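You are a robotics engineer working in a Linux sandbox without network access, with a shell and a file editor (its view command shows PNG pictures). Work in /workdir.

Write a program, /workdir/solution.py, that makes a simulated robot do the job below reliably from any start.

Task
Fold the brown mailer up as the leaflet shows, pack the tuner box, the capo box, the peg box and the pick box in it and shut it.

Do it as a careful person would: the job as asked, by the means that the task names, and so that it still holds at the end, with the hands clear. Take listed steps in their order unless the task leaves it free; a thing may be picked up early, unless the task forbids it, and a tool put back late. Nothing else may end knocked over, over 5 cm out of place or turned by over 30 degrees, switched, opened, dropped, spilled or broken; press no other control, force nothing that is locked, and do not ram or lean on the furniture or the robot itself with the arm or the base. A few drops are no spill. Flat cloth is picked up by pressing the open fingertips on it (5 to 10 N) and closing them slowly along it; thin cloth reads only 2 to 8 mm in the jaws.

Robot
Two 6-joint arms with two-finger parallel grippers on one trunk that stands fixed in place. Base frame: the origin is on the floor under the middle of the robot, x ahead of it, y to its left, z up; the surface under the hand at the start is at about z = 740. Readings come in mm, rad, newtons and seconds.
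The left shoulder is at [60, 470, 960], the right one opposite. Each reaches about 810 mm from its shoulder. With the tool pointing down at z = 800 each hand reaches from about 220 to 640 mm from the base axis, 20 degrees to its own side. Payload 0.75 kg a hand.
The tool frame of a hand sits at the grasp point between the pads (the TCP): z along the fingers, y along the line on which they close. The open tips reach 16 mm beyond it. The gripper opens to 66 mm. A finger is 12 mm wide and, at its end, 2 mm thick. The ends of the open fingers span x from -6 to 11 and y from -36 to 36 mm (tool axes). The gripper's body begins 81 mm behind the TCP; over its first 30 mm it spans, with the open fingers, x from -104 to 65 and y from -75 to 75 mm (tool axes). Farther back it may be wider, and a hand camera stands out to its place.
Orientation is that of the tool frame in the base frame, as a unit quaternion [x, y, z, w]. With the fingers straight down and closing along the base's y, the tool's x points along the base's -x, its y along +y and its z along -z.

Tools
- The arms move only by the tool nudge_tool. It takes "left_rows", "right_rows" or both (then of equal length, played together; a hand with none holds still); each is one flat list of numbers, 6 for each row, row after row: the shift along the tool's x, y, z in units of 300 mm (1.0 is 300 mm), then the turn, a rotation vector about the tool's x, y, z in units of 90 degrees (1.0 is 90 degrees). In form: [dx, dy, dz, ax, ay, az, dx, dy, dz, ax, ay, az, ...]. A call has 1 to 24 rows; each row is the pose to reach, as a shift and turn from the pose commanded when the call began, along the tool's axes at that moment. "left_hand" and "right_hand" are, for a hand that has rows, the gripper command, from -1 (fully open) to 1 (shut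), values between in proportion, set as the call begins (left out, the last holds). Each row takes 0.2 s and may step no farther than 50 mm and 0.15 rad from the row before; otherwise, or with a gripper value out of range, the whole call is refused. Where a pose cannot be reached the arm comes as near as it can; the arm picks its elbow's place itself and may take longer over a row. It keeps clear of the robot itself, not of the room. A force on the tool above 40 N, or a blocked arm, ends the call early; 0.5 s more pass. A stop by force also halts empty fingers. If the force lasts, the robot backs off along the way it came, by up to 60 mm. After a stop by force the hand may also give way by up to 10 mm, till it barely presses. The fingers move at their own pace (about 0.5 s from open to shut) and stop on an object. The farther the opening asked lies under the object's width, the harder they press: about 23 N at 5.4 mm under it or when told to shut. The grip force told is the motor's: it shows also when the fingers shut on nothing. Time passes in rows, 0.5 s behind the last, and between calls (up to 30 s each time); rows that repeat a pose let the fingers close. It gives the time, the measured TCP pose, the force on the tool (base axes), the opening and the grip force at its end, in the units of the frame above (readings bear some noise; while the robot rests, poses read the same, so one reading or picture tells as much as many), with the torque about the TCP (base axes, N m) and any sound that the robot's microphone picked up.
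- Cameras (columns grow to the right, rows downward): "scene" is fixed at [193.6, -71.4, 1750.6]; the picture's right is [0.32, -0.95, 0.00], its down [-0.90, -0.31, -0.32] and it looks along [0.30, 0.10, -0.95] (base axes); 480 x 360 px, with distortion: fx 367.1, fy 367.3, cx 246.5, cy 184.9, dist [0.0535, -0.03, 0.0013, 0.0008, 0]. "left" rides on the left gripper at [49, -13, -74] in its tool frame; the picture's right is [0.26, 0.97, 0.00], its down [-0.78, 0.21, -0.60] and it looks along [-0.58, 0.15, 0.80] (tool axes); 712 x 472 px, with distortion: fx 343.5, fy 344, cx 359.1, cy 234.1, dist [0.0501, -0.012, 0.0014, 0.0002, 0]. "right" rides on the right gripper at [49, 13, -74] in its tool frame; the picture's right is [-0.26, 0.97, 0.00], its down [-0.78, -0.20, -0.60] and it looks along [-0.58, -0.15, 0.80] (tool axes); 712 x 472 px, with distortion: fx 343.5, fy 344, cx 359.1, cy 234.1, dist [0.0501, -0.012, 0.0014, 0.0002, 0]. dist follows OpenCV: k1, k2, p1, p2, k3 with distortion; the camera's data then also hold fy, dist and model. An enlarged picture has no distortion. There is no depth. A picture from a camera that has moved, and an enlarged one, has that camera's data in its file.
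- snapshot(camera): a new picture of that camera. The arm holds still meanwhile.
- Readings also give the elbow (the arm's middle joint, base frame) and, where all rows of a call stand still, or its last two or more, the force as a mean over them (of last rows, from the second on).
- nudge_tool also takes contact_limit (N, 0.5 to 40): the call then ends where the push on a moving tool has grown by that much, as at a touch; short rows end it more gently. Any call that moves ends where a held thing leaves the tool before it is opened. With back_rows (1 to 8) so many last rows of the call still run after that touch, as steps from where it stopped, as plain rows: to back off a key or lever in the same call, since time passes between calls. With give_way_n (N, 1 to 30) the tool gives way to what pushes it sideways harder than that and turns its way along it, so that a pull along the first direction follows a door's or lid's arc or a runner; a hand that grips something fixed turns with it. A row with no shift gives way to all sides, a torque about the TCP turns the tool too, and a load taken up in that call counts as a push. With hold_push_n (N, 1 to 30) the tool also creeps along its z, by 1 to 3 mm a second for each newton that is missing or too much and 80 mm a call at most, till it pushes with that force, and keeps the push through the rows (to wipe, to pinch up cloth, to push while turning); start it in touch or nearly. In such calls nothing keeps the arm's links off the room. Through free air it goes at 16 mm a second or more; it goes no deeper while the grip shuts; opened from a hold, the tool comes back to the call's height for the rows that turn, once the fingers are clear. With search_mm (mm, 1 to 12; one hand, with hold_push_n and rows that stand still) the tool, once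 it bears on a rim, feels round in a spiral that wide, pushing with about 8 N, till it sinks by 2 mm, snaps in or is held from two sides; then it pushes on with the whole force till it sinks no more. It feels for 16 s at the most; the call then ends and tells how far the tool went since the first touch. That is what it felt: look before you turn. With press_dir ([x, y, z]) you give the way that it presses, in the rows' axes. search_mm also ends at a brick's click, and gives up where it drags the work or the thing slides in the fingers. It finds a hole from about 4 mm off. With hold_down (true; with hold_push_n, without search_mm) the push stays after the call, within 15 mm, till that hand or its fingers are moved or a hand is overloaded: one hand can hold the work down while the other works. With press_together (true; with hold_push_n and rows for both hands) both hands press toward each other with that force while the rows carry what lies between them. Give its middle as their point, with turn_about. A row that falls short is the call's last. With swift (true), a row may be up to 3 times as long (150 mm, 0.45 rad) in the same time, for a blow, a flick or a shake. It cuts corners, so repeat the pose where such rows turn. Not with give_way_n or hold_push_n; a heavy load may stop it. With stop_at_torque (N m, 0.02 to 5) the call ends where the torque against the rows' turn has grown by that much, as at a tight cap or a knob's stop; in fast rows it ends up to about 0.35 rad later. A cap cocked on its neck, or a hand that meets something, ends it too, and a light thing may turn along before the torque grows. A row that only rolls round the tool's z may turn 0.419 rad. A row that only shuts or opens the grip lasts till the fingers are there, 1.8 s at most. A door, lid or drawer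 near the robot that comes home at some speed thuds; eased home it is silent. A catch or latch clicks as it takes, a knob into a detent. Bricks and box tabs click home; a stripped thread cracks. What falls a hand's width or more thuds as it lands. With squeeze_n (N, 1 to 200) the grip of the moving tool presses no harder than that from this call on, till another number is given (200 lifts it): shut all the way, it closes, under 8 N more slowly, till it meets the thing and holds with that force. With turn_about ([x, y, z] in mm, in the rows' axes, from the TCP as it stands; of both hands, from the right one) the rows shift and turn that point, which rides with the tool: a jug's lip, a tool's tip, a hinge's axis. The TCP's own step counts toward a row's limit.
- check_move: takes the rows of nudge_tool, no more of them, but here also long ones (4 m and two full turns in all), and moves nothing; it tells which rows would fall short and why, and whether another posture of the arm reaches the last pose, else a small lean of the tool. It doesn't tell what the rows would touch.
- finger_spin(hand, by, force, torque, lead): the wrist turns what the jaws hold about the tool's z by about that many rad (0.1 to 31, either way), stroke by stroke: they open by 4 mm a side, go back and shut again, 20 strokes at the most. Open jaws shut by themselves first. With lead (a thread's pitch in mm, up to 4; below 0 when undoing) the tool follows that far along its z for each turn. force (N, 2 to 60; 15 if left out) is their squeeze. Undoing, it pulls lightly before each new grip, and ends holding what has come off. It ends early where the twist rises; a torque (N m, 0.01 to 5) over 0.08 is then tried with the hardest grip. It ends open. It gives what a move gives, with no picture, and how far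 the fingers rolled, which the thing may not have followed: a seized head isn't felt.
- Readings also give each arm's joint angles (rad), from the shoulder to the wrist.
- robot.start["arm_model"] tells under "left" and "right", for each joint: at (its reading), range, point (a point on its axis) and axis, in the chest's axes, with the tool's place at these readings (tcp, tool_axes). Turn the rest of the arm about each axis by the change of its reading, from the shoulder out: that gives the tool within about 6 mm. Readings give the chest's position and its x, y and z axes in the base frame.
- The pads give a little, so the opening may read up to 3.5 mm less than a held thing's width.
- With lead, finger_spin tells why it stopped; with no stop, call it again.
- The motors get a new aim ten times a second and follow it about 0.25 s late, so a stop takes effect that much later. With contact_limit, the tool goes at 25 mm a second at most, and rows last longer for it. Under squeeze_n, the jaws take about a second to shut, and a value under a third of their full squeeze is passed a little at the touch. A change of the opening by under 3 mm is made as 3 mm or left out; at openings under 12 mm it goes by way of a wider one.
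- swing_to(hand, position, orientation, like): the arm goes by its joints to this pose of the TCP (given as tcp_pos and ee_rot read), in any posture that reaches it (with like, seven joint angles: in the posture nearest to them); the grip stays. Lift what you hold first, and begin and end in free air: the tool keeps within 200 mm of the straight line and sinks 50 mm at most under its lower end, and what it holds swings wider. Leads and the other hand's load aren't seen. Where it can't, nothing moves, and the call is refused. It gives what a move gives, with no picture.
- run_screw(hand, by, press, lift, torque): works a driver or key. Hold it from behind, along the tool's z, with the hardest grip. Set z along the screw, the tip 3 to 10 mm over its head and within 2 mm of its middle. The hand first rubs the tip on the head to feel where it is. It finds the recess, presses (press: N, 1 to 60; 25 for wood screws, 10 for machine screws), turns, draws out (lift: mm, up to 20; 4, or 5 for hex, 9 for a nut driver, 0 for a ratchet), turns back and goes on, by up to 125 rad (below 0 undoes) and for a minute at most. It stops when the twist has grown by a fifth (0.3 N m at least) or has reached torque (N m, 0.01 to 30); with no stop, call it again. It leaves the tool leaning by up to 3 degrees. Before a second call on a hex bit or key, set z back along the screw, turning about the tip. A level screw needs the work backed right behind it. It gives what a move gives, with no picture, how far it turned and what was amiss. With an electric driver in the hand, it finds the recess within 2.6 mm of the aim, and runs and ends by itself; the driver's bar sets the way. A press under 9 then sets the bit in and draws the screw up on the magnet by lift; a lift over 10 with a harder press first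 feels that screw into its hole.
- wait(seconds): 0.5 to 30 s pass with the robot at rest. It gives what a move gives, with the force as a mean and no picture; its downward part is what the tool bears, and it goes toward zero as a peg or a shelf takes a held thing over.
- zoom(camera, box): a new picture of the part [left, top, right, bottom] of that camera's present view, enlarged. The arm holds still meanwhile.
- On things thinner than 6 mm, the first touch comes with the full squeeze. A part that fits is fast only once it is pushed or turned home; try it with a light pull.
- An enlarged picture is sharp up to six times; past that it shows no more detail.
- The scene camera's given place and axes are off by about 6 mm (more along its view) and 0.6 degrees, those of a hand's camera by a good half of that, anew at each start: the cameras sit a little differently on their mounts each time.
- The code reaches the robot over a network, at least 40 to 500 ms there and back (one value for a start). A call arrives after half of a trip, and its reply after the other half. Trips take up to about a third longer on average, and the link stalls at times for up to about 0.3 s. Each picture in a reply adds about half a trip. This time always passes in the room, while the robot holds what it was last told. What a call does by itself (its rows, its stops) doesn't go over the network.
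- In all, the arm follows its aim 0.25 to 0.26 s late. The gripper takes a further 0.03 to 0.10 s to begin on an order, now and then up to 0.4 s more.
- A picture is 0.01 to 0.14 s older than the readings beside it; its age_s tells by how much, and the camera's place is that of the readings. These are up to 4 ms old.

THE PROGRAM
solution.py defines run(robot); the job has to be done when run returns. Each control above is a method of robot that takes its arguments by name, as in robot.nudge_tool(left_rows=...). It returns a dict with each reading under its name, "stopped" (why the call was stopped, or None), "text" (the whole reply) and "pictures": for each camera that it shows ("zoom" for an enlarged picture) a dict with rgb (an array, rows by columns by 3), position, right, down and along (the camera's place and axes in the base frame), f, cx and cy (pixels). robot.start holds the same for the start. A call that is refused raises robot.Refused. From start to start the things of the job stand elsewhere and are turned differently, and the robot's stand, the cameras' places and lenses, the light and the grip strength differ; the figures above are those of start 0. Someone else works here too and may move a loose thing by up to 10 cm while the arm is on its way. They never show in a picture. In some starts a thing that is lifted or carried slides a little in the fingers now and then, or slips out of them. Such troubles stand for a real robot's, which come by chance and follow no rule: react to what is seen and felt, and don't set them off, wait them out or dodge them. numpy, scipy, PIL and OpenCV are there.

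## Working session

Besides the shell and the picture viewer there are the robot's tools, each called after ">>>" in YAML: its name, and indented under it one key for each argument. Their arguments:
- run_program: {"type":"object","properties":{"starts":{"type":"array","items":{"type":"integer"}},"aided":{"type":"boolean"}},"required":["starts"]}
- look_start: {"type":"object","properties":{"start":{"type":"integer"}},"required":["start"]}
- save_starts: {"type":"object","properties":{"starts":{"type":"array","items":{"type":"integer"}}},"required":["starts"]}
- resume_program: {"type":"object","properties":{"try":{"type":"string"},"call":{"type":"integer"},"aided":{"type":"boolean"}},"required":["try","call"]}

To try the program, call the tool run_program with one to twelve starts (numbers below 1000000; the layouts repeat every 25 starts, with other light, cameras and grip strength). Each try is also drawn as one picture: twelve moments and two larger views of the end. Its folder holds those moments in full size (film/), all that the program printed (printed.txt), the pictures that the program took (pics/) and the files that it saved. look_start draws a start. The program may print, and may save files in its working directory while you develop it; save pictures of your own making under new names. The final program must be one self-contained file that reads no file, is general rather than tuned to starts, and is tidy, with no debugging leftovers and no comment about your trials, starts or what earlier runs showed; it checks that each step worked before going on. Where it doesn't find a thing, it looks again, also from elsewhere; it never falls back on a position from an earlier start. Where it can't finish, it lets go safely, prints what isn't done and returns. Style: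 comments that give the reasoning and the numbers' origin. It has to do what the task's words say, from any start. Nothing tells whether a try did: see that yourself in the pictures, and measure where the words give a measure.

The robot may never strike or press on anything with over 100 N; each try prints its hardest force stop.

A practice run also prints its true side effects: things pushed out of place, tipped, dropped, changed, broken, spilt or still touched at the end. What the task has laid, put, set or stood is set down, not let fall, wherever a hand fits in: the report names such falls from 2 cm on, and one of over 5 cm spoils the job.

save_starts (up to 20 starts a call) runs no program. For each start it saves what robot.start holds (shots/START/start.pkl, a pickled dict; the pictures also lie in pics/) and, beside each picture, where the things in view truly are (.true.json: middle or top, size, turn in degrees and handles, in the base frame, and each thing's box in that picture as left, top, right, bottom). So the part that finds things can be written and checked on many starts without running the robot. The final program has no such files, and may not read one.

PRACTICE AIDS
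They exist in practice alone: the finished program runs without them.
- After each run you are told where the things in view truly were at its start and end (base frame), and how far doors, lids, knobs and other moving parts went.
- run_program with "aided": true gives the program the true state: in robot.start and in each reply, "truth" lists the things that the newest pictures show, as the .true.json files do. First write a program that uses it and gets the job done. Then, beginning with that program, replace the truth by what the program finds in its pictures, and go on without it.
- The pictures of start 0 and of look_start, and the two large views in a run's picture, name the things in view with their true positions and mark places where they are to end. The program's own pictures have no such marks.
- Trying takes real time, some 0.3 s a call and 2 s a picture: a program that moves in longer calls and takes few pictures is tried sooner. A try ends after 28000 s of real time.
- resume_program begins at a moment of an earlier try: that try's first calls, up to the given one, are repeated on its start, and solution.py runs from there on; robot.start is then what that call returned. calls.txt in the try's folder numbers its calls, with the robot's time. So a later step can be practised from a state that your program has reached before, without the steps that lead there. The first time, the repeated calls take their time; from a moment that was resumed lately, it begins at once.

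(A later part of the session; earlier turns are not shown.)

```bash
cd /workdir/w; cat src/j_job.py dv.py col.py; cat ../solution.py
```

```text
from i_lid import *
# --------------------------------------------------------------------------
# The job, step by step.
# --------------------------------------------------------------------------
FOR_SIDES = dict(x=398.0, y=0.0, yaw=0.0)
FOR_LID = dict(x=445.0, y=0.0, yaw=0.0)


class Job(Closer):

    def is_at(self, goal, x=5, y=10, yaw=3):
        return all(abs(self.mailer[k] - goal[k]) < most for k, most in zip(POSE, (x, y, yaw)))

    def get_ready(self):
        self.park()
        self.calibrate()

    def place_blank(self):
        for _ in range(5):
            self.mailer = self.look_for_blank()[0]
            if self.is_at(FOR_FRONT):
                return
            self.slide(FOR_FRONT)
            self.park()
        raise Trouble('the flat mailer could not be slid into reach')

    def make_back(self):
        self.fold_back()
        self.park()
        self.track(x=15, y=15, yaw=8, front=8, back=8)

    def place_for_sides(self):
        for _ in range(3):
            if self.is_at(FOR_SIDES, 12, 15, 4):
                return
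            self.slide(FOR_SIDES)
            self.park()
            self.track(x=10, y=10, yaw=5, front=4, back=4)

    def make_ears(self):
        for side in (RIGHT, LEFT):
            self.pin(-side)
            self.fold_ears(side)
            self.park(side)
            self.unpin(-side)
            self.park(-side)
            self.track(front=8, back=8)

    def make_side(self, side):
        self.pin(-side)
        self.crease_inner_wall(side)
        if side == LEFT:
            self.stand_walls(side)
        self.raise_side(side)
        self.roll_side(side)
        self.park(side)
        self.mailer.update({'back': 90, 'front': 88, 'top' + TAG[side]: 83, 'inner' + TAG[side]: 97})
        self.track(x=12, y=12, yaw=5)

    def make_left(self):
        self.make_side(LEFT)

    def make_right(self):
        self.make_side(RIGHT)

    def place_for_lid(self):
        self.track()
        self.shift_tray(FOR_LID)
        self.park()
        self.track()

    def make_flap(self):
        self.crease_flap()
        self.park(LEFT)
        self.track(flap=10, lid=3)

    def make_wings(self):
        self.tuck_wings()
        self.park()
        self.track(x=8, lid=10, flap=5)

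    def shut(self):
        self.tuck_flap()
        self.park()
        self.track(x=8)


STEPS = ['get_ready', 'clear_table', 'place_blank', 'fold_front', 'make_back', 'place_for_sides', 'make_ears', 'make_left',
         'make_right', 'pack', 'place_for_lid', 'make_flap', 'make_wings', 'shut']
"""development harness"""
import sys,os,pickle,time
sys.path.insert(0,'/workdir/w/src')
import glob,importlib
_last=sorted(os.path.basename(f)[:-3] for f in glob.glob('/workdir/w/src/?_*.py'))[-1]
globals().update({k:v for k,v in vars(importlib.import_module(_last)).items() if not k.startswith('__')})
np.set_printoptions(precision=1,suppress=True,linewidth=200)
SH={'front wall':'front','back wall':'back','lid':'lid','tuck flap':'flap','lid flap':'flap'}
for s,t in (('left','L'),('right','R')):
    SH.update({s+' outer wall':'outer'+t,s+' wall top':'top'+t,s+' inner wall':'inner'+t,s+' front ear':'frontear'+t,s+' back ear':'backear'+t,s+' lid wing':'wing'+t})
def angles(T): return {SH.get(t['name'][13:],t['name'][13:]):t['now'] for t in T or [] if 'now' in t}
def true_pose(T):
    m=[t for t in T or [] if t['name']=='brown mailer']
    if not m: return None
    m=m[0]; yaw=(m['yaw']+180)%180-90
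    return dict(x=m['centre'][0],y=m['centre'][1],yaw=yaw,z=m['centre'][2],tilt=m['tilt'])
ONLY=[]
def short(k): return k.replace('backear','bE').replace('frontear','fE').replace('inner','in').replace('outer','out')
def tell(T):
    p=true_pose(T)
    return ' '.join(f'{short(k)}={v:.0f}' for k,v in sorted(angles(T).items()) if abs(v)>0.9 and (not set(ONLY)-{'cmd'} or k in ONLY))+(f" @{p['x']:.0f},{p['y']:.0f},{p['yaw']:.0f}"+(f" z{p['z']:.0f} tilt{p['tilt']}" if p['tilt'] or p['z']>742 else '') if p else '')
class Spy:
    """wraps the robot: counts calls, keeps the last truth"""
    def __init__(s,r,n=0): s.r=r; s.start=r.start; s.Refused=r.Refused; s.n=n; s.truth=r.start.get('truth'); s.t=r.start.get('t',0); s.known={}; s.log=[]
    def __getattr__(s,k):
        if k.startswith('__'): raise AttributeError(k)
        f=getattr(s.r,k)
        def call(**kw):
            r=f(**kw); s.n+=1; s.t=r.get('t',s.t)
            if r.get('truth'): s.truth=r['truth']; s.known.update(angles(s.truth))
            if r.get('stopped'): print('  !! call',s.n,'STOP',r['stopped'])
            odd=[l for l in r["text"].split("\n") if not l.startswith(("stops so far","stopped in",'t:','left_','right_','chest','scene','zoom','left:','right:','left joints','right joints'))]
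            if odd and k not in('snapshot','zoom'): print('  !! call',s.n,' | '.join(odd)[:200])
            return r
        return call
def show(g,side,m,tag='',tip=(2.5,0,16.)):
    a=g.arm[side]; p,R=a.pose(); P,S,_=a.aim(); tip=np.array(tip)*[1,side,1]; A=m.axes()
    print(f"{g.robot.n:3d} {tag} {a.name[0]} tip",m.local(p+R@tip),'lag',A.T@(P+S@tip-p-R@tip),'F',np.round(A.T@a.force),'w',a.width,'sq',getattr(a,'squeeze',0),tell(g.robot.truth))
def full(g,tag=''): g.overview(); print(f'{g.robot.n:3d} {tag} TRUE',tell(g.robot.truth))
def mark(g,name,**extra):
    """remember the program state so that a later try can resume here"""
    r=g.robot; g.robot=None
    pickle.dump((g,r.n,r.known,extra),open(f'mark_{name}.pkl','wb')); g.robot=r; print(f'== mark {name} call {r.n}')
def resumed(robot,run,name):
    g,n,known,extra=pickle.load(open(f'/workdir/runs/{run}/mark_{name}.pkl','rb')); g.robot=Spy(robot,n); g.robot.known=known
    for a in g.arm.values(): a.__dict__.setdefault('push',NO_PUSH)
    return g,extra
def drawn(sight,m,scale=1,wire=False):
    im=cv2.resize(sight.camera['rgb'],None,fx=scale,fy=scale,interpolation=cv2.INTER_CUBIC)[:,:,::-1].copy()
    b=Border(m,sight.camera); px,f,v=b.match(sight,3); good=f&(np.linalg.norm(px-b.pixels,axis=1)<1.5)
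    for p,g_,v_ in zip(b.pixels,good,v):
        if abs(p).max()<5000: cv2.circle(im,tuple(int(x) for x in ((p+.5)*scale-.5)*8),8,(0,255,0) if g_ else (0,0,255) if v_ else (255,128,0),-1,cv2.LINE_AA,3)
    return im
def sheet(ims,cols,name='/workdir/w/a.png'):
    H=max(i.shape[0] for i in ims);W=max(i.shape[1] for i in ims); o=[]
    for i in ims: z=np.zeros((H,W,3),np.uint8); z[:i.shape[0],:i.shape[1]]=i; o.append(z)
    while len(o)%cols: o.append(np.zeros((H,W,3),np.uint8))
    cv2.imwrite(name,np.vstack([np.hstack(o[r:r+cols]) for r in range(0,len(o),cols)]))
def arr(c): return dict(c,**{k:np.array(c[k],float) for k in('position','right','down','along')})
def st(m): return ' '.join(f'{k}={v:.1f}' if k in POSE else f'{k}={v:.0f}' for k,v in m.items() if k in POSE or abs(v)>1)
def seen(g,tag='',**spread):
    s=g.track(**spread); print(f'{g.robot.n:3d} {tag} SEEN',st(g.mailer),'agree %d %.2f'%agreement([s],g.mailer),'| TRUE',tell(g.robot.truth)); return s
def keep(g,name,s=None,m=None):
    s=s or g.mailer_view(); pickle.dump((s.camera,m or g.mailer,g.robot.truth),open(f'pic_{name}.pkl','wb')); return s
def verbose(): Folder.note=lambda g,side,tag='',tip=TIP: show(g,side,g.mailer,tag,tip)
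verbose()

SHOTS=[]
def tipshot(g,side,tip=TIP,half=60,cam=None,tag=''):
    a=g.arm[side]; p,R=a.pose(); c=g.arm[cam or side]
    camera=c.camera(g.robot.r.start['pictures'].get(c.name) or g.hand_view(c.side).camera)
    x,y=project(camera,p+R@(tip*[1,side,1]))
    im=g.robot.zoom(camera=c.name,box=[int(x-half),int(y-half*.66),int(x+half),int(y+half*.66)])['pictures']['zoom']['rgb']
    im=cv2.resize((255*(im/255.)**.7).astype(np.uint8)[:,:,::-1],(480,318),interpolation=cv2.INTER_AREA)
    cv2.putText(im,f'{g.robot.n} {tag}',(3,14),0,0.5,(0,0,255),1); SHOTS.append(im); sheet(SHOTS,3)

def watch(g,side,eye,target,roll=0):
    """put a hand's camera at eye (mailer axes), looking at target"""
    a=g.arm[side]; E=g.mailer.point(eye); T=g.mailer.point(target); al=unit(T-E); r=unit(np.cross(al,UP)); view=np.column_stack([r,np.cross(al,r),al])@rot_z(roll)
    R=view@a.mount[1].T; return Pose(E-R@a.mount[0],R)
def peek(g,side,at,half=60,tag=''):
    c=g.arm[side]; S=g.robot.r.start['pictures']
    if c.name not in S: S[c.name]=g.hand_view(side).camera
    x,y=project(c.camera(S[c.name]),g.mailer.point(at))
    im=g.robot.zoom(camera=c.name,box=[int(x-half),int(y-half*.66),int(x+half),int(y+half*.66)])['pictures']['zoom']['rgb']
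    im=cv2.resize((255*(im/255.)**.7).astype(np.uint8)[:,:,::-1],(480,318),interpolation=cv2.INTER_AREA)
    cv2.putText(im,f'{g.robot.n} {tag}',(3,14),0,0.5,(0,0,255),1); SHOTS.append(im); sheet(SHOTS,3)
TOP=[c for c in list(globals().values()) if isinstance(c,type) and issubclass(c,Folder)][-1]
_resumed=resumed
def resumed(robot,run,name):
    g,e=_resumed(robot,run,name); g.__class__=TOP; g.__dict__.setdefault('heard',[]); g.__dict__.setdefault('parking',dict(PARKED)); return g,e

LOG=[]
def logging():
    send=Arms.send; take=Arms.take
    def t(self,reply): self._reply=reply; return take(self,reply)
    def f(self,paths,**o):
        r=send(self,paths,**o); R=self.__dict__.pop('_reply')
        if not r[1]:
            for s in paths:
                a=self.arm[s]; LOG.append((s,a.command,a.q,a.wanted,a.push,a.force,1000*np.array(R[a.name+'_ft_torque'])))
            pickle.dump(LOG,open('log.pkl','wb'))
        return r
    Arms.send=f; Arms.take=t
_mark=mark
def mark(g,name,**e): g.__dict__.pop('_reply',None); _mark(g,name,**e)
def rejoin(robot,run,name,n,**state):
    """program state of a mark, arms as they now are"""
    g,_=resumed(robot,run,name); g.robot.n=n; g.mailer.update(state)
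    for a in g.arm.values(): a.read(robot.start); a.wanted=a.q; a.push=NO_PUSH; a.command=a.q+lead(a.side,a.q)
    for a in g.arm.values(): g.synchronise(a)
    return g
def boxes(g):
    g.overview(); p=true_pose(g.robot.truth); m=Mailer(p) if p else g.mailer
    print('   boxes',' | '.join(f"{t['name'][:3]} {np.array(t['centre'])} uvz{m.local(np.array(t['centre']))} yaw{(t['yaw']+180)%180-90:.0f} tilt{t['tilt']}" for t in g.robot.truth or [] if t['name'].endswith(' box')),tell(g.robot.truth))

_track=Folder.track
def _t(g,**k):
    s=_track(g,**k); print(f'{g.robot.n:3d} TRACK',st(g.mailer),'agree %d %.2f'%agreement([s],g.mailer),'| TRUE',tell(g.robot.truth))
    pickle.dump((s.camera,g.mailer,g.robot.truth),open(f'pic_{g.robot.n:03d}.pkl','wb')); return s
Folder.track=_t
def drive(robot,run=None,after=None,until=None):
    """run the job's steps, from the mark left by step `after` of an earlier try"""
    import traceback
    g=resumed(robot,run,after)[0] if run else TOP(Spy(robot)); log=[]
    try:
        for name in STEPS[STEPS.index(after)+1 if after else 0:]:
            t=g.robot.t; getattr(g,name)(); mark(g,name); log.append(f'{name}@{g.robot.n}')
            print('##',name,'%.0fs'%(g.robot.t-t),tell(g.robot.truth))
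            if name==until: break
    except Exception as e:
        traceback.print_exc(file=sys.stdout); log.append(f'FAILED {name}: {e}')
    print('\n'*3+'.'*1500); print(' '.join(log)); print(' '.join(f'{short(k)}={v:.0f}' for k,v in sorted(g.robot.known.items())))
    return g
"""dev only: clearances between hands, card, table and deck"""
from dv import *
from scipy.spatial import ConvexHull
import itertools
def box(x,y,z): return np.array(list(itertools.product(x,y,z)),float)
def hand_parts(w,side=1):
    P={}
    for s,n in ((1,'f+'),(-1,'f-')):
        pts=[]
        for back,yi,yo,x0,x1 in ((0,0,2.5,-4,9),(55,4.8,28,-22,27),(72,6.3,32,-28,32),(90,8,34,-28,32)):
            pts+=[(x,s*(w/2+y),16-back) for x in (x0,x1) for y in (yi,yo)]
        P[n]=np.array(pts)
    P['bar']=box((-24,24),(-77,77),(-106,-76))
    P['cam']=box((20,66),(-13*side-16,-13*side+16),(-100,-66))
    P['dummy']=np.vstack([box((-104,-55),(-24,24),(-150,-95)),box((-25,),(-24,24),(-160,-120))])
    P['motor']=box((-32,32),(-38,38),(-225,-106))
    return P
def dense(v,step=5):
    h=ConvexHull(v); out=[]
    for a,b,c in v[h.simplices]:
        n=int(max(np.linalg.norm(a-b),np.linalg.norm(a-c),np.linalg.norm(b-c))/step)+1
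        i,j=np.mgrid[:n+1,:n+1].reshape(2,-1); k=i+j<=n
        out.append(a+np.outer(i[k]/n,b-a)+np.outer(j[k]/n,c-a))
    return np.unique(np.round(np.vstack(out),1),axis=0)
_c={}
def parts(w,side):
    key=(round(w),side)
    if key not in _c: _c[key]={n:(v,np.unique(np.round(ConvexHull(v).equations,5),axis=0),dense(v,7)) for n,v in hand_parts(key[0],side).items()}
    return _c[key]
def panel_points():
    out={}
    for n,(_,_,_,o) in PANELS.items():
        o=np.array(o,np.float32); lo,hi=o.min(0),o.max(0)
        G=[p for p in np.mgrid[lo[0]:hi[0]:4.,lo[1]:hi[1]:4.].reshape(2,-1).T if cv2.pointPolygonTest(o,tuple(map(float,p)),False)>0]
        for a,b in zip(o,np.roll(o,-1,0)): G+=list(np.linspace(a,b,int(np.linalg.norm(a-b)/2)+2))
        G=np.array(G); out[n]=np.c_[G,np.zeros(len(G))]
    return out
PP=panel_points()
def sdf(eq,pts): return (pts@eq[:,:3].T+eq[:,3]).max(1)
def clear(m,poses,widths,g=None,limit=12,tipfree=0):
    """list of (gap, hand part, thing) under limit"""
    out=[]; pl=m.placed() if m is not None else {}
    for side,pose in poses.items():
        p,R=pose[:2]; t=TAG[side]
        for n,(v,eq,d) in parts(widths[side],side).items():
            W=d@R.T+p; far=d[:,2]<16-tipfree
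            for pn,(Rp,tp) in pl.items():
                loc=(PP[pn]@Rp.T+tp-p)@R
                if tipfree and n[0]=='f': loc=loc[loc[:,2]<16-tipfree]
                if len(loc): out.append((sdf(eq,loc).min()-1.5,t+n,pn))
            out.append((W[far,2].min()-TABLE,t+n,'table'))
            out.append((np.maximum(W[:,0]-176,W[:,2]-834).min(),t+n,'deck'))
            if side==LEFT and RIGHT in poses:
                p2,R2=poses[RIGHT][:2]
                for n2,(v2,eq2,d2) in parts(widths[RIGHT],RIGHT).items(): out.append((sdf(eq2,(W-p2)@R2).min(),t+n,'R'+n2))
        if g is not None:
            q=g.arm[side].joints_for(pose)
            if q is None: out.append((-99,t,'REACH'))
            elif abs(q[4])<0.3: out.append((0,t,'wrist-singular'))
            elif q[2]<0.45: out.append((0,t,'stretched'))
    return sorted(o for o in out if o[0]<limit)
def fmt(c,n=7): return ' '.join(f'{a}/{b}:{d:.0f}' for d,a,b in c[:n])
def faces(m,poses,widths):
    F=[]
    for pn,(R,t) in m.placed().items():
        o=np.array(PANELS[pn][3]); F.append((np.c_[o,np.zeros(len(o))]@R.T+t,(90,140,190)))
    for side,pose in poses.items():
        p,R=pose[:2]
        for n,(v,eq,d) in parts(widths[side],side).items():
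            W=v@R.T+p
            for s in ConvexHull(v).simplices: F.append((W[s],(200,120,90) if side==LEFT else (110,190,110)))
    F.append((np.array([[176,-300,834],[176,300,834],[120,300,834],[120,-300,834.]]),(120,120,120)))
    return F
def render(m,poses,widths,az=-60,el=30,scale=.9,size=(420,340),tag=''):
    d=-np.array([cos(el)*cos(az),cos(el)*sin(az),sin(el)]); r=unit(np.cross(d,UP)); dn=np.cross(d,r); c=m.point([20,0,70])
    W,H=size; im=np.full((H,W,3),235,np.uint8); zb=np.full((H,W),1e9); yy,xx=np.mgrid[:H,:W]
    for P,col in faces(m,poses,widths):
        q=np.c_[(P-c)@r*scale+W/2,(P-c)@dn*scale+H/2,(P-c)@d]
        n=np.sum(np.cross(q,np.roll(q,-1,0)),0)
        if abs(n[2])<1e-3: continue
        k=np.zeros((H,W),np.uint8); cv2.fillPoly(k,[np.round(q[:,:2]*8).astype(np.int32)],1,8,3)
        e=np.zeros((H,W),np.uint8)
        if len(P)>3: cv2.polylines(e,[np.round(q[:,:2]*8).astype(np.int32)],True,1,1,8,3)
        z=np.clip(q[0,2]-(n[0]*(xx-q[0,0])+n[1]*(yy-q[0,1]))/n[2],q[:,2].min(),q[:,2].max()); k=((k|e)>0)&(z<zb)
        N=unit(np.sum(np.cross(P,np.roll(P,-1,0)),0)); sh=.55+.45*abs(N@unit([.3,.5,.8]))
        im[k]=np.array(col)*sh; im[k&(e>0)]=30; zb[k]=z[k]
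    cv2.putText(im,tag,(3,14),0,.5,(0,0,255),1); return im
def wire(im,camera,pose,w,side,scale=1):
    p,R=pose[:2]
    for n,(v,eq,d) in parts(w,side).items():
        px=(project(camera,v@R.T+p)*scale).astype(np.int32); cv2.polylines(im,[cv2.convexHull(px)],True,(0,255,0),1)
    return im

class DryRobot:
    n=0; truth=None; known={}
def dry(g,limit=8,ignore=(),tipfree=14):
    """make g move without a robot, printing clearances"""
    g.robot=DryRobot(); g.ignore=set(ignore); g.frames=[]
    def play(self,paths,jaws=None,**o):
        for s,w in (jaws or {}).items(): self.arm[s].width=w or getattr(self,'shut_width',0)
        n=max(map(len,paths.values())); worst={}; q4=9
        for k in sorted(set(range(0,n,2))|{n-1}):
            for s,p in paths.items(): self.arm[s].q=self.arm[s].wanted=p[min(k,len(p)-1)][0]; self.arm[s].push=p[-1][1]
            for d,a,b in clear(self.mailer,{s:self.arm[s].pose() for s in HAND},{s:self.arm[s].width for s in HAND},None,limit,tipfree):
                if b not in self.ignore and d<worst.get((a,b),(99,))[0]: worst[a,b]=(d,k)
        jump=max(np.abs(np.diff([q for q,_ in p],axis=0)).max() if len(p)>1 else 0 for p in paths.values())
        q4=min(abs(q[4]) for p in paths.values() for q,_ in p); q2=min(q[2] for p in paths.values() for q,_ in p)
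        w=sorted((d,k,a,b) for (a,b),(d,k) in worst.items())
        import inspect; f=[f for f in inspect.stack() if f.function not in('play','move','swing','grip','tilt','park','tj')][0]
        print(f'{f.function}:{f.lineno} n={n}',' '.join(f'{a}/{b}:{d:.0f}@{k}' for d,k,a,b in w[:6]),('JUMP%.2f'%jump if jump>.25 else ''),('q4=%.2f'%q4 if q4<.3 else ''),('q2=%.2f'%q2 if q2<.55 else ''))
    Arms.play=play
    for a in g.arm.values(): a.in_step=True
    Folder.note=lambda g,side,tag='',tip=TIP: g.frames.append((tag,Mailer(g.mailer),{s:g.arm[s].pose() for s in HAND},{s:g.arm[s].width for s in HAND}))
    return g
def load(run,name):
    g=pickle.load(open(f'/workdir/runs/{run}/mark_{name}.pkl','rb'))[0]
    g.__class__=TOP; g.__dict__.setdefault('parking',dict(PARKED)); Folder.track=lambda g,**k:None; Folder.overview=lambda g:None; DryRobot.wait=lambda s,**k:None
    return g
def film(g,cols=3,pick=None,**k): sheet([render(m,p,w,tag=t,**k) for t,m,p,w in g.frames if not pick or t in pick],cols)
import sys
sys.path.insert(0,'/workdir/w')
from col import *
def run(robot): drive(robot)
```

```bash
cd /workdir; for s in 0 14; do echo "=== $s"; awk '/## place_blank/,0' runs/070_start$s/printed.txt | grep -v '^\.\.\.' | cut -c1-190 | grep -E "tilted|closed|short|more|held|released|TRACK|##|low|shut|pressed|opened|off|pinch |!!|FAILED|stood" | head -70; done
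```

```text
=== 0
## place_blank 32s  @352,45,-8
113 pressed l tip [-74.6  63.5   1.9] lag [-0.8 -3.5 -0.3] F [-7.  6. 20.] w 60.1 sq 1.2  @358,44,-9
130 shut l tip [-58.2  60.    3.1] lag [11.9 -0.  -0.2] F [-12.   9.  23.] w 1.9 sq 22.6 front=86 @350,43,-8
133 TRACK x=348.6 y=42.4 yaw=-8.1 front=80 agree 279 0.96 | TRUE front=82 @349,45,-8
135 tilted l tip [-5.8 62.7  2.5] lag [ 0.8 -2.7  0.5] F [-5.  4. 18.] w 63.0 sq 0.1 front=98 @349,45,-7
136 closed l tip [-7.9 62.5  2.4] lag [ 2.9 -2.5  0.6] F [-6.  3. 19.] w 48.8 sq 0.0 front=109 @350,45,-8
137 closed l tip [-9.  61.8  2.7] lag [ 4.  -1.8  0.3] F [-10.   6.  19.] w 36.4 sq 0.0 front=119 @352,44,-8
138 closed l tip [-9.2 60.9  3. ] lag [ 4.2 -0.9  0. ] F [-8.  4. 19.] w 27.1 sq 0.0 front=133 @355,42,-8
short 3.5868550161531516
139 more l tip [-10.   60.5   3.7] lag [ 5.  -0.5 -0.7] F [-13.   8.  21.] w 26.6 sq 0.0 front=134 @355,42,-8
short 2.1426661011522015
  !! call 140 STOP stopped in row 3 (left hand): the held thing left the tool; the commanded pose is now the measured one
  !! call 141 STOP stopped (left hand): the held thing left the tool; the commanded pose is now the measured one
  !! call 141 stopped (left hand): the held thing left the tool; the commanded pose is now the measured one
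143 more l tip [-9.5 58.6  3.3] lag [ 4.5  1.4 -0.3] F [ 1. -3. 21.] w 21.4 sq 0.1 front=137 fEL=-4 fER=-4 @360,40,-8
short -5.87596987575759
144 held l tip [-9.5 58.6  3.3] lag [ 4.5  1.4 -0.3] F [ 1. -3. 21.] w 21.4 sq 0.1 front=137 fEL=-4 fER=-4 @360,40,-8
  !! call 145 STOP stopped in row 2 (left hand): the force on the tool passed its limit at 40 N (the readings are from after the stop); the commanded pose is now the measured one
149 released l tip [-3.5 59.4  8.1] lag [-1.5  0.6  0.9] F [ 4. -4. -2.] w 66.0 sq 0.0 front=78 @375,38,-10
150 TRACK x=374.4 y=34.7 yaw=-10.1 front=76 agree 272 0.98 | TRUE front=78 @375,38,-10
## fold_front 105s front=87 @374,38,-10
182 off r tip [  63.8 -139.3  119.6] lag [ 0.1 -0.1  2.5] F [ 5.  2. -3.] w 30.1 sq 0.1 back=86 bER=-12 front=78 lid=-1 @376,29,2
184 TRACK x=375.4 y=25.5 yaw=1.8 front=76 back=85 agree 312 0.81 | TRUE bEL=-12 @376,29,2
## make_back 86s bEL=-12 @376,29,2
190 TRACK x=395.6 y=3.5 yaw=0.4 front=76 back=84 agree 313 0.83 | TRUE  @397,7,1
## place_for_sides 14s  @397,7,1
210 TRACK x=396.0 y=3.0 yaw=0.3 front=65 back=70 frontearR=89 backearR=89 agree 359 0.86 | TRUE fER=91 @397,6,1
230 TRACK x=397.0 y=4.4 yaw=0.2 front=63 back=66 frontearR=89 backearR=89 frontearL=89 backearL=89 agree 380 0.83 | TRUE fEL=94 fER=91 @398,8,1
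## make_ears 148s fEL=94 fER=91 @398,8,1
238 pressed l tip [ -3.5 182.7   2.5] lag [ 0.5 -1.1 -0.8] F [-0.  6. 15.] w 56.9 sq 0.1 back=66 bEL=90 bER=88 front=65 fEL=94 fER=91 @398,8,1
248 stood l tip [ 47.4 109.2 106.6] lag [ 5.4 -1.2  2.9] F [-1.  3. -1.] w 0.0 sq 0.0 back=92 bEL=90 bER=88 front=65 fEL=94 fER=91 lid=6 wingL=10 @398,8,1
251 stood l tip [-54.6  76.9  41.1] lag [-1.8 -0.9  0.5] F [-5.  1.  1.] w 0.0 sq 0.0 back=87 bEL=90 bER=88 front=92 fEL=94 fER=91 @402,5,-3
276 pinch l tip [-5.  48.9 58.7] lag [ 2.  -1.2  3.2] F [-1.  1.  1.] w 51.6 sq 0.6 back=84 bEL=90 bER=88 front=79 fEL=94 fER=91 inL=42 outL=88 topL=59 @399,24,-2
277 pinch l tip [-3.8 53.5 46.7] lag [ 0.8 -3.3  2.7] F [-2.  1.  1.] w 45.8 sq 0.8 back=84 bEL=90 bER=88 front=79 fEL=95 fER=91 inL=49 outL=90 topL=69 @399,24,-2
278 pinch l tip [-2.3 60.4 35.7] lag [-0.7 -4.   2.2] F [-2.  1.  1.] w 38.1 sq 1.1 back=84 bEL=90 bER=88 front=79 fEL=90 fER=91 inL=71 outL=88 topL=66 @399,24,-2
282 pinch l tip [-1.5 71.1 24.3] lag [-1.5 -6.2  1.2] F [-2.  2.  1.] w 28.3 sq 0.9 back=84 bEL=90 front=79 fEL=89 fER=91 inL=91 outL=88 topL=63 wingL=1 @399,29,-2
283 low l tip [-0.6 77.5 10. ] lag [-2.4 -2.2 -1. ] F [-2.  3. -0.] w 35.4 sq 0.9 back=82 bEL=90 front=79 fEL=89 fER=91 inL=90 outL=88 topL=61 wingL=1 @401,25,0
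284 low l tip [-2.2 79.4  8.2] lag [-0.8  1.4  0.8] F [ 4. -5. -2.] w 24.9 sq 2.0 back=82 bEL=90 front=80 fEL=89 fER=91 inL=103 outL=89 topL=60 wingL=1 @401,22,0
  !! call 285 STOP stopped in row 4 (left hand): the held thing left the tool; the commanded pose is now the measured one
288 low l tip [-3.2 85.5  7.3] lag [ 0.2 -0.7  1.7] F [-1. -0. -2.] w 17.2 sq 0.8 back=82 bEL=90 front=80 fEL=90 fER=91 inL=117 outL=90 topL=54 wingL=1 @400,24,1
290 shut l tip [-3.5 88.1  7.2] lag [0.5 1.  2.8] F [ 5. -6.  0.] w 8.2 sq 23.2 back=82 bEL=90 front=81 fEL=90 fER=91 inL=120 outL=90 topL=60 wingL=1 @399,23,0 z748 tilt4
291 pressed l tip [-4.  89.4  6.3] lag [ 1.  -0.3  2.7] F [ 0.  5. 25.] w 8.5 sq 22.8 back=82 bEL=90 front=81 fEL=90 fER=91 inL=117 outL=90 topL=62 wingL=1 @399,23,0
293 opened l tip [-4.2 91.2  7. ] lag [ 1.2 -2.2  3. ] F [ 3. -3. -2.] w 18.8 sq 0.7 back=82 bEL=90 front=82 fEL=90 fER=91 inL=113 outL=90 topL=56 wingL=1 @400,31,1
295 shut l tip [-3.6 90.1  6.4] lag [ 0.6 -1.   3.6] F [ 4. -5. -1.] w 8.2 sq 22.6 back=82 bEL=90 front=82 fEL=90 fER=91 inL=119 outL=90 topL=60 wingL=1 @400,25,1 z748 tilt4
296 pressed l tip [-4.8 90.5  5.2] lag [ 1.8 -1.5  3.8] F [ 3. -0. 24.] w 8.5 sq 23.3 back=82 bEL=90 front=82 fEL=90 fER=91 inL=117 outL=90 topL=63 wingL=1 @399,25,0
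298 opened l tip [-3.7 90.3  8.1] lag [ 0.7 -1.3  1.9] F [-0.  0. -2.] w 18.4 sq 1.5 back=82 bEL=90 front=82 fEL=90 fER=91 inL=114 outL=90 topL=56 wingL=1 @400,29,1
300 shut l tip [-3.8 89.3  7.5] lag [ 0.8 -0.2  2.5] F [ 1. -2.  1.] w 8.2 sq 23.1 back=82 bEL=90 front=82 fEL=90 fER=90 inL=120 outL=90 topL=60 wingL=1 @400,24,1 z748 tilt4
301 pressed l tip [-4.6 89.7  6.9] lag [ 1.6 -0.6  2.1] F [ 0.  5. 25.] w 8.7 sq 22.7 back=82 bEL=90 front=82 fEL=90 fER=90 inL=117 outL=90 topL=63 wingL=1 @399,24,0
303 opened l tip [-3.9 90.5  7. ] lag [ 0.9 -1.5  3. ] F [ 3. -3. -3.] w 18.8 sq 1.5 back=82 bEL=90 front=82 fEL=90 fER=90 inL=113 outL=90 topL=56 wingL=1 @400,30,0
305 shut l tip [-3.1 90.2  7. ] lag [ 0.1 -1.1  3. ] F [ 2. -3.  0.] w 8.4 sq 16.1 back=82 bEL=90 front=82 fEL=90 fER=90 inL=119 outL=90 topL=60 wingL=1 @401,25,0 z747 tilt3
306 pressed l tip [-5.1 90.3  3.9] lag [ 2.1 -1.3  5.1] F [ 1.  3. 22.] w 8.8 sq 18.7 back=82 bEL=90 front=82 fEL=90 fER=90 inL=118 outL=90 topL=62 wingL=1 @400,25,0
308 opened l tip [-5.4 90.7  7.9] lag [ 2.4 -1.7  2.1] F [-4.  4. -1.] w 18.3 sq 0.8 back=82 bEL=90 front=82 fEL=90 fER=90 inL=114 outL=90 topL=56 wingL=1 @400,30,1
310 shut l tip [-3.  89.1  7.3] lag [-0.  -0.1  2.7] F [ 3. -3.  1.] w 8.4 sq 19.1 back=82 bEL=90 front=82 fEL=90 fER=90 inL=119 outL=90 topL=60 wingL=1 @401,24,0 z748 tilt4
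311 pressed l tip [-5.  90.2  3.9] lag [ 2.  -1.1  5.1] F [-0.  3. 22.] w 8.7 sq 19.5 back=82 bEL=90 front=82 fEL=90 fER=90 inL=117 outL=90 topL=62 wingL=1 @400,24,0
313 opened l tip [-3.9 91.   6.3] lag [ 0.9 -1.9  3.7] F [ 3. -4. -3.] w 19.8 sq 0.5 back=82 bEL=90 front=82 fEL=89 fER=90 inL=113 outL=90 topL=55 wingL=1 @402,31,1
314 off l tip [-3.5 90.5 81.8] lag [ 0.5 -1.4  3.2] F [-1.  2. -3.] w 19.9 sq 1.1 back=82 bEL=90 front=82 fEL=90 fER=90 inL=113 outL=90 topL=55 wingL=1 @395,34,-2 z795 tilt21
317 TRACK x=397.0 y=20.4 yaw=0.2 front=88 back=90 frontearR=89 backearR=89 frontearL=89 backearL=89 outerL=90 topL=83 innerL=97 agree 338 0.00 | TRUE back=82 bEL=90 bER=87 front=82 fEL=90 fE
## make_left 212s back=82 bEL=90 bER=87 front=82 fEL=90 fER=90 inL=115 outL=90 topL=54 wingL=1 @288,470,-5 z958 tilt32
325 pressed r tip [   0.7 -180.1    5.2] lag [-3.7  0.3 -3.5] F [ 1. -3. 16.] w 57.1 sq 0.3 bEL=90 bER=121 fEL=90 fER=113 inL=112 inR=1 outL=90 outR=-5 topL=62 topR=4 @390,-44,-3 z743 tilt1
get_ready@45 clear_table@93 place_blank@109 fold_front@152 make_back@184 place_for_sides@190 make_ears@230 make_left@317 FAILED make_right: the inner wall slipped from the fingers
=== 14
## place_blank 24s  @360,39,-12
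 98 pressed l tip [-75.   64.    0.2] lag [-4.1 -4.   1.4] F [ 2. -2. 14.] w 59.2 sq 0.1  @367,38,-13
115 shut l tip [-62.9  60.7   1.5] lag [11.5 -0.7  1.4] F [-7.  5. 24.] w 1.9 sq 28.3 front=87 @352,38,-12
118 TRACK x=344.5 y=40.0 yaw=-12.3 front=83 agree 298 0.80 | TRUE front=82 @351,40,-12
120 tilted l tip [-6.4 62.5  1.7] lag [ 1.4 -2.5  1.3] F [-13.   6.  15.] w 63.5 sq 0.1 front=97 @352,40,-12
121 closed l tip [-7.9 62.4  1.4] lag [ 2.9 -2.4  1.6] F [ 2. -2. 17.] w 49.3 sq 0.1 front=108 @354,39,-12
122 closed l tip [-8.  62.1  1.9] lag [ 3.  -2.1  1.1] F [-15.   7.  17.] w 37.5 sq 0.1 front=117 @356,37,-13
123 closed l tip [-8.6 61.6  2.1] lag [ 3.6 -1.6  0.9] F [-10.   5.  17.] w 28.5 sq 0.0 front=127 @360,36,-13
short 2.7550436815024
124 more l tip [-8.2 61.4  2. ] lag [ 3.2 -1.4  1. ] F [-4.  1. 18.] w 24.8 sq 0.0 front=135 fEL=-1 fER=-1 @360,36,-13
short -4.0583110802094495
125 held l tip [-8.2 61.4  2. ] lag [ 3.2 -1.4  1. ] F [-4.  1. 18.] w 24.8 sq 0.0 front=135 fEL=-1 fER=-1 @360,35,-13
127 released l tip [-3.  59.5  7.5] lag [-2.   0.5  1.5] F [ 3. -2. -2.] w 65.7 sq 0.1 front=80 fEL=-1 fER=-1 @366,35,-13
128 TRACK x=359.2 y=35.1 yaw=-13.5 front=80 agree 301 0.80 | TRUE front=80 fEL=-1 fER=-1 @366,35,-13
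## fold_front 96s front=87 fEL=-1 fER=-1 @366,34,-14
160 off r tip [  65.1 -139.9  118.6] lag [-1.2  0.5  3.5] F [ 2.  1. -3.] w 30.1 sq 0.1 back=86 bER=-10 front=79 fER=-1 @365,24,2
162 TRACK x=358.7 y=24.2 yaw=1.9 front=77 back=85 agree 319 0.84 | TRUE bER=-10 fER=-1 @365,24,2
## make_back 89s bER=-10 fER=-1 @365,24,2
170 TRACK x=395.6 y=3.3 yaw=0.8 front=78 back=83 agree 378 0.75 | TRUE bER=-10 fER=-1 @402,3,1
## place_for_sides 22s bER=-10 fER=-1 @402,3,1
190 TRACK x=394.5 y=3.1 yaw=0.4 front=67 back=67 frontearR=89 backearR=89 agree 310 0.91 | TRUE bER=88 fER=91 @402,3,0
210 TRACK x=394.7 y=3.5 yaw=0.3 front=66 back=64 frontearR=89 backearR=89 frontearL=89 backearL=89 agree 338 0.91 | TRUE bER=88 fER=91 @402,4,0
## make_ears 157s bER=88 fER=91 @402,4,0
218 pressed l tip [ -2.8 182.2   1.2] lag [-0.2 -0.8  0.5] F [ 1.  2. 15.] w 57.4 sq 0.0 back=65 bEL=90 bER=88 front=68 fEL=94 fER=91 @402,3,0
228 stood l tip [ 48.4 107.6 106.2] lag [4.4 0.4 3.3] F [ 4. -1. -3.] w 0.0 sq 0.0 back=92 bEL=90 bER=88 front=68 fEL=94 fER=91 lid=6 wingL=9 @402,3,0
231 stood l tip [-54.5  76.3  41.6] lag [-1.9 -0.3 -0. ] F [-4.  2. -1.] w 0.0 sq 0.0 back=86 bEL=90 bER=88 front=92 fEL=94 fER=91 @407,1,-4
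256 pinch l tip [-5.9 47.1 60.6] lag [2.9 0.5 1.3] F [-3.  2.  1.] w 51.5 sq 1.3 back=84 bEL=96 bER=88 front=80 fEL=94 fER=91 inL=44 outL=91 topL=50 @402,20,-3
257 pinch l tip [-2.9 52.3 47.8] lag [-0.1 -2.1  1.7] F [-2.  3.  1.] w 45.6 sq 0.0 back=84 bEL=91 bER=88 front=80 fEL=94 fER=91 inL=48 outL=90 topL=65 @402,20,-3
258 pinch l tip [-1.2 59.3 36.9] lag [-1.8 -3.   1. ] F [-0. -0.  2.] w 37.8 sq 0.7 back=84 bEL=90 bER=88 front=80 fEL=94 fER=91 inL=61 outL=90 topL=72 @403,20,-3
262 pinch l tip [-0.9 69.6 24.7] lag [-2.1 -4.7  0.8] F [-2.  1.  0.] w 28.2 sq 1.1 back=84 bEL=90 front=81 fEL=89 fER=91 inL=82 outL=88 topL=71 wingL=1 @403,23,-3
263 low l tip [-1.3 75.  12.2] lag [-1.7  0.3 -3.2] F [-4.  5.  1.] w 36.3 sq 1.0 back=82 bEL=90 front=81 fEL=89 fER=91 inL=80 outL=88 topL=70 wingL=1 @403,18,-2
264 low l tip [-2.8 78.5  9.3] lag [-0.2  2.3 -0.3] F [ 5. -6. -1.] w 23.6 sq 1.0 back=82 bEL=89 front=81 fEL=89 fER=91 inL=94 outL=89 topL=70 wingL=1 @403,16,-1
265 low l tip [-3.8 83.1  8.9] lag [0.8 1.7 0.1] F [ 0. -2. -1.] w 15.5 sq 2.3 back=82 bEL=89 front=81 fEL=89 fER=91 inL=104 outL=89 topL=69 wingL=1 @404,16,-1
267 shut l tip [-2.9 87.2  8.8] lag [-0.1  1.8  1.2] F [ 1. -1. -0.] w 8.4 sq 24.1 back=82 bEL=90 front=82 fEL=90 fER=90 inL=109 outL=90 topL=71 wingL=1 @405,17,0 z746 tilt2
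268 pressed l tip [-5.1 88.8  7.6] lag [2.1 0.2 1.4] F [ 0.  1. 23.] w 8.4 sq 25.1 back=83 bEL=90 front=83 fEL=90 fER=90 inL=106 outL=90 topL=74 wingL=1 @403,19,0
270 opened l tip [-3.4 90.1  8.7] lag [ 0.4 -1.   1.3] F [ 1. -0. -2.] w 18.6 sq 1.3 back=83 bEL=89 front=82 fEL=89 fER=90 inL=104 outL=89 topL=65 wingL=1 @405,24,0
272 shut l tip [-2.8 89.9  8.2] lag [-0.2 -0.9  1.8] F [-1. -0.  1.] w 8.4 sq 26.1 back=83 bEL=90 front=82 fEL=90 fER=90 inL=111 outL=90 topL=69 wingL=1 @405,20,0 z747 tilt3
273 pressed l tip [-4.  90.7  6.6] lag [ 1.  -1.7  2.4] F [ 4. -3. 23.] w 8.7 sq 27.2 back=83 bEL=90 front=82 fEL=90 fER=90 inL=108 outL=90 topL=72 wingL=1 @404,21,0
275 opened l tip [-3.1 89.2  7.9] lag [ 0.1 -0.2  2.1] F [ 3. -3. -2.] w 18.3 sq 0.6 back=82 bEL=89 front=82 fEL=89 fER=90 inL=105 outL=89 topL=65 wingL=1 @405,24,-1
277 shut l tip [-2.4 89.3  7.4] lag [-0.6 -0.3  2.6] F [ 4. -4. -0.] w 8.4 sq 26.2 back=82 bEL=90 front=82 fEL=90 fER=90 inL=111 outL=90 topL=69 wingL=1 @406,19,0 z746 tilt3
278 pressed l tip [-4.2 90.1  6.4] lag [ 1.2 -1.   2.6] F [ 1.  2. 22.] w 8.4 sq 26.4 back=83 bEL=90 front=82 fEL=90 fER=90 inL=108 outL=90 topL=72 wingL=1 @405,20,0
280 opened l tip [-3.1 89.   7.6] lag [0.1 0.1 2.4] F [ 1.  0. -3.] w 20.1 sq 0.3 back=82 bEL=89 front=82 fEL=89 fER=90 inL=105 outL=89 topL=64 wingL=1 @406,24,0
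282 shut l tip [-3.3 89.4  7.6] lag [ 0.3 -0.3  2.4] F [-2.  0.  1.] w 8.1 sq 28.0 back=82 bEL=90 front=82 fEL=90 fER=90 inL=113 outL=90 topL=67 wingL=1 @406,19,0 z747 tilt3
283 pressed l tip [-4.8 90.7  6. ] lag [ 1.8 -1.7  3. ] F [-0.  3. 24.] w 8.4 sq 28.4 back=82 bEL=90 front=82 fEL=90 fER=90 inL=110 outL=90 topL=70 wingL=1 @405,21,0
285 opened l tip [-3.5 89.4  7.3] lag [ 0.5 -0.3  2.7] F [ 1. -1. -3.] w 19.8 sq 0.5 back=82 bEL=89 front=82 fEL=89 fER=90 inL=105 outL=89 topL=64 wingL=1 @406,24,-1
287 shut l tip [-2.2 89.5  7.2] lag [-0.8 -0.5  2.8] F [ 5. -4. -0.] w 8.1 sq 28.0 back=82 bEL=90 front=82 fEL=90 fER=90 inL=112 outL=90 topL=68 wingL=1 @408,19,0 z747 tilt3
288 pressed l tip [-4.2 91.3  5.5] lag [ 1.2 -2.3  3.5] F [ 2.  1. 22.] w 8.4 sq 27.9 back=82 bEL=90 front=82 fEL=90 fER=90 inL=110 outL=90 topL=70 wingL=1 @406,21,0
290 opened l tip [-2.7 88.8  7.8] lag [-0.3  0.2  2.2] F [ 5. -5. -3.] w 19.8 sq 0.6 back=82 bEL=89 front=82 fEL=89 fER=90 inL=105 outL=89 topL=63 wingL=1 @407,24,-1
291 off l tip [-2.4 90.  82.2] lag [-0.6 -1.   2.8] F [ 2. -3. -2.] w 19.8 sq 1.1 back=82 bEL=89 front=82 fEL=89 fER=90 inL=105 outL=89 topL=62 wingL=1 @403,29,-1 z794 tilt21
294 TRACK x=394.6 y=19.5 yaw=0.3 front=88 back=90 frontearR=89 backearR=89 frontearL=89 backearL=89 outerL=90 topL=83 innerL=97 agree 316 0.00 | TRUE back=82 bEL=89 bER=88 fEL=89 inL=107 out
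## make_left 216s back=82 bEL=89 bER=88 fEL=89 inL=107 outL=89 topL=61 wingL=1 @88,749,50 z943 tilt36
302 pressed r tip [   0.7 -182.5    5.7] lag [-3.7  1.2 -3.9] F [-2. -6. 21.] w 58.6 sq 2.4 back=82 bEL=89 bER=88 fEL=89 inL=105 inR=1 outL=89 topL=68 wingL=1 @403,-55,-1 z743 tilt1
get_ready@47 clear_table@82 place_blank@93 fold_front@130 make_back@162 place_for_sides@170 make_ears@210 make_left@294 FAILED make_right: the inner wall slipped from the fingers
```

```bash
cd /workdir; ls runs | tail -30; for r in runs/05[3-7]_start12; do echo "=== $r"; grep -E " (pinch|low|shut|pressed|opened|off) |click" $r/printed.txt | cut -c1-200 | sed 's/bEL=[0-9]* //;s/bER=[0-9]* //;s/fEL=[0-9]* //;s/fER=[0-9]* //' | tail -32; done | tail -70
```

```text
044_start12
045_start12
046_start12
047_start12
048_start12
049_start12
050_start12
051_start12
052_start12
053_start12
054_start12
055_start12
056_start12
057_start12
058_start12
059_start12
060_start12
061_start12
062_start12
063_start12
064_start12
065_start12
066_start12
067_start12
068_start12
069_start12
070_start0
070_start1
070_start14
070_start3
=== runs/053_start12
=== runs/054_start12
253 off l tip [-2.9 88.6 77.7] lag [-0.1 -0.3  2.3] F [ 2. -4. -2.] w 0.0 sq 16.9 back=85 front=85 inL=109 outL=90 topL=70 @369,39,2
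256 pinch l tip [-2.7 88.  14.8] lag [-0.3  0.3 -0.8] F [ 1. -2. -0.] w 8.4 sq 21.1 back=85 front=85 inL=110 outL=90 topL=70 @369,37,2
=== runs/055_start12
265 pinch l tip [-2.7 87.  15.3] lag [-0.3  0.5  0.7] F [ 3. -6. -0.] w 8.4 sq 20.7 back=85 front=85 inL=106 outL=90 topL=75 @369,37,2
  !! call 268 heard: click, click
272 pinch l tip [-2.8 88.4 14.7] lag [-0.2 -0.9  1.3] F [ 2. -0. -0.] w 8.5 sq 20.0 back=88 front=88 inL=99 outL=90 topL=82 @369,38,2
279 pinch l tip [-3.  88.  14.7] lag [ 0.  -0.5  1.3] F [ 2. -2.  0.] w 8.5 sq 21.7 back=88 front=88 inL=98 outL=90 topL=83 @370,37,2
=== runs/056_start12
231 pinch l tip [-2.4 70.  22.6] lag [-0.6 -5.1  2.9] F [-0.  1.  0.] w 28.3 sq 0.8 back=86 front=86 inL=58 outL=89 topL=96 @363,37,-1
232 low l tip [-1.6 75.9  9.7] lag [-1.4 -0.6 -0.7] F [-0.  1.  1.] w 34.3 sq 1.5 back=86 front=86 inL=57 outL=89 topL=97 @365,32,-1
233 low l tip [-2.3 77.3  9.7] lag [-0.7  3.5 -0.7] F [ 2. -5.  4.] w 26.2 sq 3.9 back=86 front=86 inL=65 outL=89 topL=96 @365,30,0
234 low l tip [-2.7 81.5 10.1] lag [-0.3  3.3 -1.1] F [ 1. -2.  0.] w 20.0 sq 9.8 back=86 front=86 inL=86 outL=89 topL=81 @365,31,0
236 shut l tip [-2.6 86.8 10.1] lag [-0.4  2.3 -0.1] F [-0.  0. -0.] w 8.5 sq 16.1 back=86 front=86 inL=106 outL=90 topL=74 @366,31,1 z747 tilt3
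  !! call 237 heard: click, click
237 pressed l tip [-5.9 89.3  4.4] lag [ 2.9 -0.2  4.6] F [ 2. -0. 20.] w 9.0 sq 17.5 back=87 front=87 inL=99 outL=90 topL=82 @365,33,2
239 opened l tip [-3.6 91.   6.9] lag [ 0.6 -1.9  3.1] F [ 2. -0. -4.] w 19.5 sq 0.0 back=87 front=87 inL=97 outL=90 topL=82 @368,36,2
240 off l tip [-3.1 90.3 81.5] lag [ 0.1 -1.2  3.5] F [ 1. -0. -3.] w 19.5 sq 0.0 back=87 front=87 inL=97 outL=90 topL=82 @368,36,2
284 pinch r tip [ -5.9 -50.8  56.7] lag [2.9 3.2 5.2] F [-3. -3. -0.] w 51.0 sq 0.1 back=88 front=88 @371,27,3
285 pinch r tip [ -4.9 -55.7  43.8] lag [1.9 5.5 5.6] F [-2. -2. -0.] w 46.1 sq 0.1 back=88 front=88 @371,27,3
286 pinch r tip [ -1.8 -62.4  33.2] lag [-1.2  6.   4.7] F [ 0. -1. -1.] w 37.9 sq 0.0 back=88 front=88 @371,27,3
290 pinch r tip [  0.2 -73.6  22.1] lag [-3.2  8.7  3.4] F [1. 1. 0.] w 28.0 sq 0.1 back=88 front=88 @371,26,3
291 low r tip [ -2.8 -75.7  10.8] lag [-0.2  0.4 -1.8] F [-1. -2.  1.] w 36.0 sq 0.1 back=88 front=88 @371,26,3
292 low r tip [ -3.9 -81.6   6. ] lag [0.9 0.8 3. ] F [ 7.  8. -3.] w 25.1 sq 0.1 back=88 front=88 @371,26,3
293 low r tip [ -3.9 -86.3   5.4] lag [0.9 1.5 3.6] F [-0.  2. -2.] w 16.9 sq 0.0 back=88 front=88 @371,26,3
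295 shut r tip [ -4.8 -90.6   7.6] lag [1.8 1.5 2.4] F [ 2.  2. -3.] w 2.0 sq 21.1 back=88 front=88 @367,20,5 z748 tilt3
296 pressed r tip [ -6.7 -93.2   3.3] lag [3.7 4.1 5.7] F [ 4.  1. 25.] w 2.2 sq 20.7 back=88 front=91 @363,20,6
298 opened r tip [ -3.5 -92.1   6.4] lag [0.5 3.1 3.6] F [2. 3. 1.] w 20.0 sq 0.0 back=88 front=90 @364,20,7
300 shut r tip [ -2.9 -90.7   7.1] lag [-0.1  1.7  2.9] F [ 2.  3. -0.] w 2.0 sq 20.8 back=88 front=90 outR=2 @366,21,7 z747 tilt3
301 pressed r tip [ -4.6 -93.7   4.9] lag [1.6 4.7 4.1] F [-2. -5. 24.] w 2.2 sq 20.9 back=88 front=91 outR=1 @363,21,8
303 opened r tip [ -4.9 -91.3   5.3] lag [1.9 2.3 4.7] F [-1. -3. -0.] w 20.0 sq 0.1 back=88 front=91 @363,22,8
305 shut r tip [ -3.1 -90.7   6.3] lag [0.1 1.7 3.7] F [4. 6. 0.] w 2.0 sq 21.1 back=88 front=91 outR=2 @367,21,6 z747 tilt3
306 pressed r tip [ -5.2 -93.7   4.3] lag [2.2 4.7 4.7] F [-2. -6. 26.] w 2.2 sq 20.8 back=88 front=91 outR=1 @364,21,6
308 opened r tip [ -3.9 -90.5   7.9] lag [0.9 1.4 2.1] F [ 1.  1. -2.] w 20.0 sq 0.0 back=88 front=91 @365,22,7
310 shut r tip [ -2.9 -89.5   8. ] lag [-0.1  0.5  2. ] F [4. 4. 0.] w 2.1 sq 21.2 back=88 front=91 outR=3 @367,21,6 z746 tilt3
311 pressed r tip [ -3.3 -93.2   5.9] lag [0.3 4.2 3.1] F [-1. -5. 26.] w 2.2 sq 21.0 back=88 front=91 outR=1 @366,21,6
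313 opened r tip [ -4.  -90.9   6.8] lag [1.  1.9 3.2] F [2. 2. 0.] w 20.0 sq 0.0 back=88 front=91 @366,21,6
315 shut r tip [ -3.2 -89.7   7.2] lag [0.2 0.7 2.8] F [2. 2. 1.] w 2.0 sq 21.6 back=88 front=91 outR=3 @368,20,5 z747 tilt3
316 pressed r tip [ -4.3 -93.    6. ] lag [1.3 4.  3. ] F [-1. -5. 27.] w 2.2 sq 21.5 back=88 front=91 outR=1 @366,20,5
318 opened r tip [ -3.1 -90.1   7.1] lag [0.1 1.  2.9] F [1. 3. 0.] w 20.0 sq 0.0 back=88 front=91 @366,21,5
319 off r tip [ -3.9 -89.8  82.5] lag [0.9 0.7 2.5] F [ 1.  1. -3.] w 20.0 sq 0.0 back=88 front=91 @366,21,5
=== runs/057_start12
251 pressed r tip [  -3.4 -182.3    2.6] lag [ 0.4  1.  -0.9] F [-1. -4. 17.] w 57.8 sq 0.1 back=88 front=88 @368,36,2
284 pinch r tip [ -4.  -48.9  60.1] lag [1.  1.2 1.8] F [ 0. -1.  2.] w 51.7 sq 0.7 front=88 inR=45 outR=89 topR=53 @367,18,1
285 pinch r tip [ -3.1 -54.   47.7] lag [0.1 3.9 1.8] F [-2. -3.  2.] w 45.9 sq 0.4 front=88 inR=45 outR=90 topR=71 @368,18,1
286 pinch r tip [ -1.3 -60.3  35.9] lag [-1.7  3.9  2. ] F [2. 3. 1.] w 38.1 sq 0.4 front=88 inR=43 outR=88 topR=92 @368,18,1
290 pinch r tip [ -1.  -71.4  24.8] lag [-2.   6.5  0.7] F [-5. -5.  1.] w 28.7 sq 1.1 back=88 front=88 inR=53 outR=89 topR=98 @365,14,3
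291 low r tip [ -1.7 -75.7  12.4] lag [-1.3  0.4 -3.4] F [-4. -7.  1.] w 36.3 sq 0.9 back=88 front=88 inR=52 outR=89 topR=98 @364,20,3
292 low r tip [ -3.6 -78.1  11.2] lag [ 0.6 -2.7 -2.2] F [-0.  1.  0.] w 26.0 sq 4.3 back=88 front=88 inR=62 outR=89 topR=98 @361,22,3
293 low r tip [ -4.  -81.7  11.9] lag [ 1.  -3.1 -2.9] F [1. 3. 2.] w 21.4 sq 11.9 back=88 front=88 inR=79 outR=89 topR=86 @361,21,3
295 shut r tip [ -3.5 -87.6  12.1] lag [ 0.5 -1.4 -2.1] F [-1. -0. -0.] w 8.5 sq 17.6 back=88 front=88 inR=104 outR=90 topR=76 @361,21,3 z747 tilt3
  !! call 296 heard: click, click
296 pressed r tip [ -6.1 -89.1   4.3] lag [3.1 0.  4.7] F [ 2. -2. 21.] w 8.5 sq 17.7 back=89 front=89 inR=98 outR=90 topR=82 @361,20,3
298 opened r tip [ -3.2 -90.6   6.8] lag [0.2 1.6 3.2] F [ 5.  6. -3.] w 19.5 sq 0.1 back=89 front=89 inR=97 outR=90 topR=83 @364,17,3
299 off r tip [ -3.8 -90.5  83.1] lag [0.8 1.5 1.9] F [ 2.  1. -2.] w 19.5 sq 0.1 back=89 front=89 inR=97 outR=90 topR=83 @364,17,3
```

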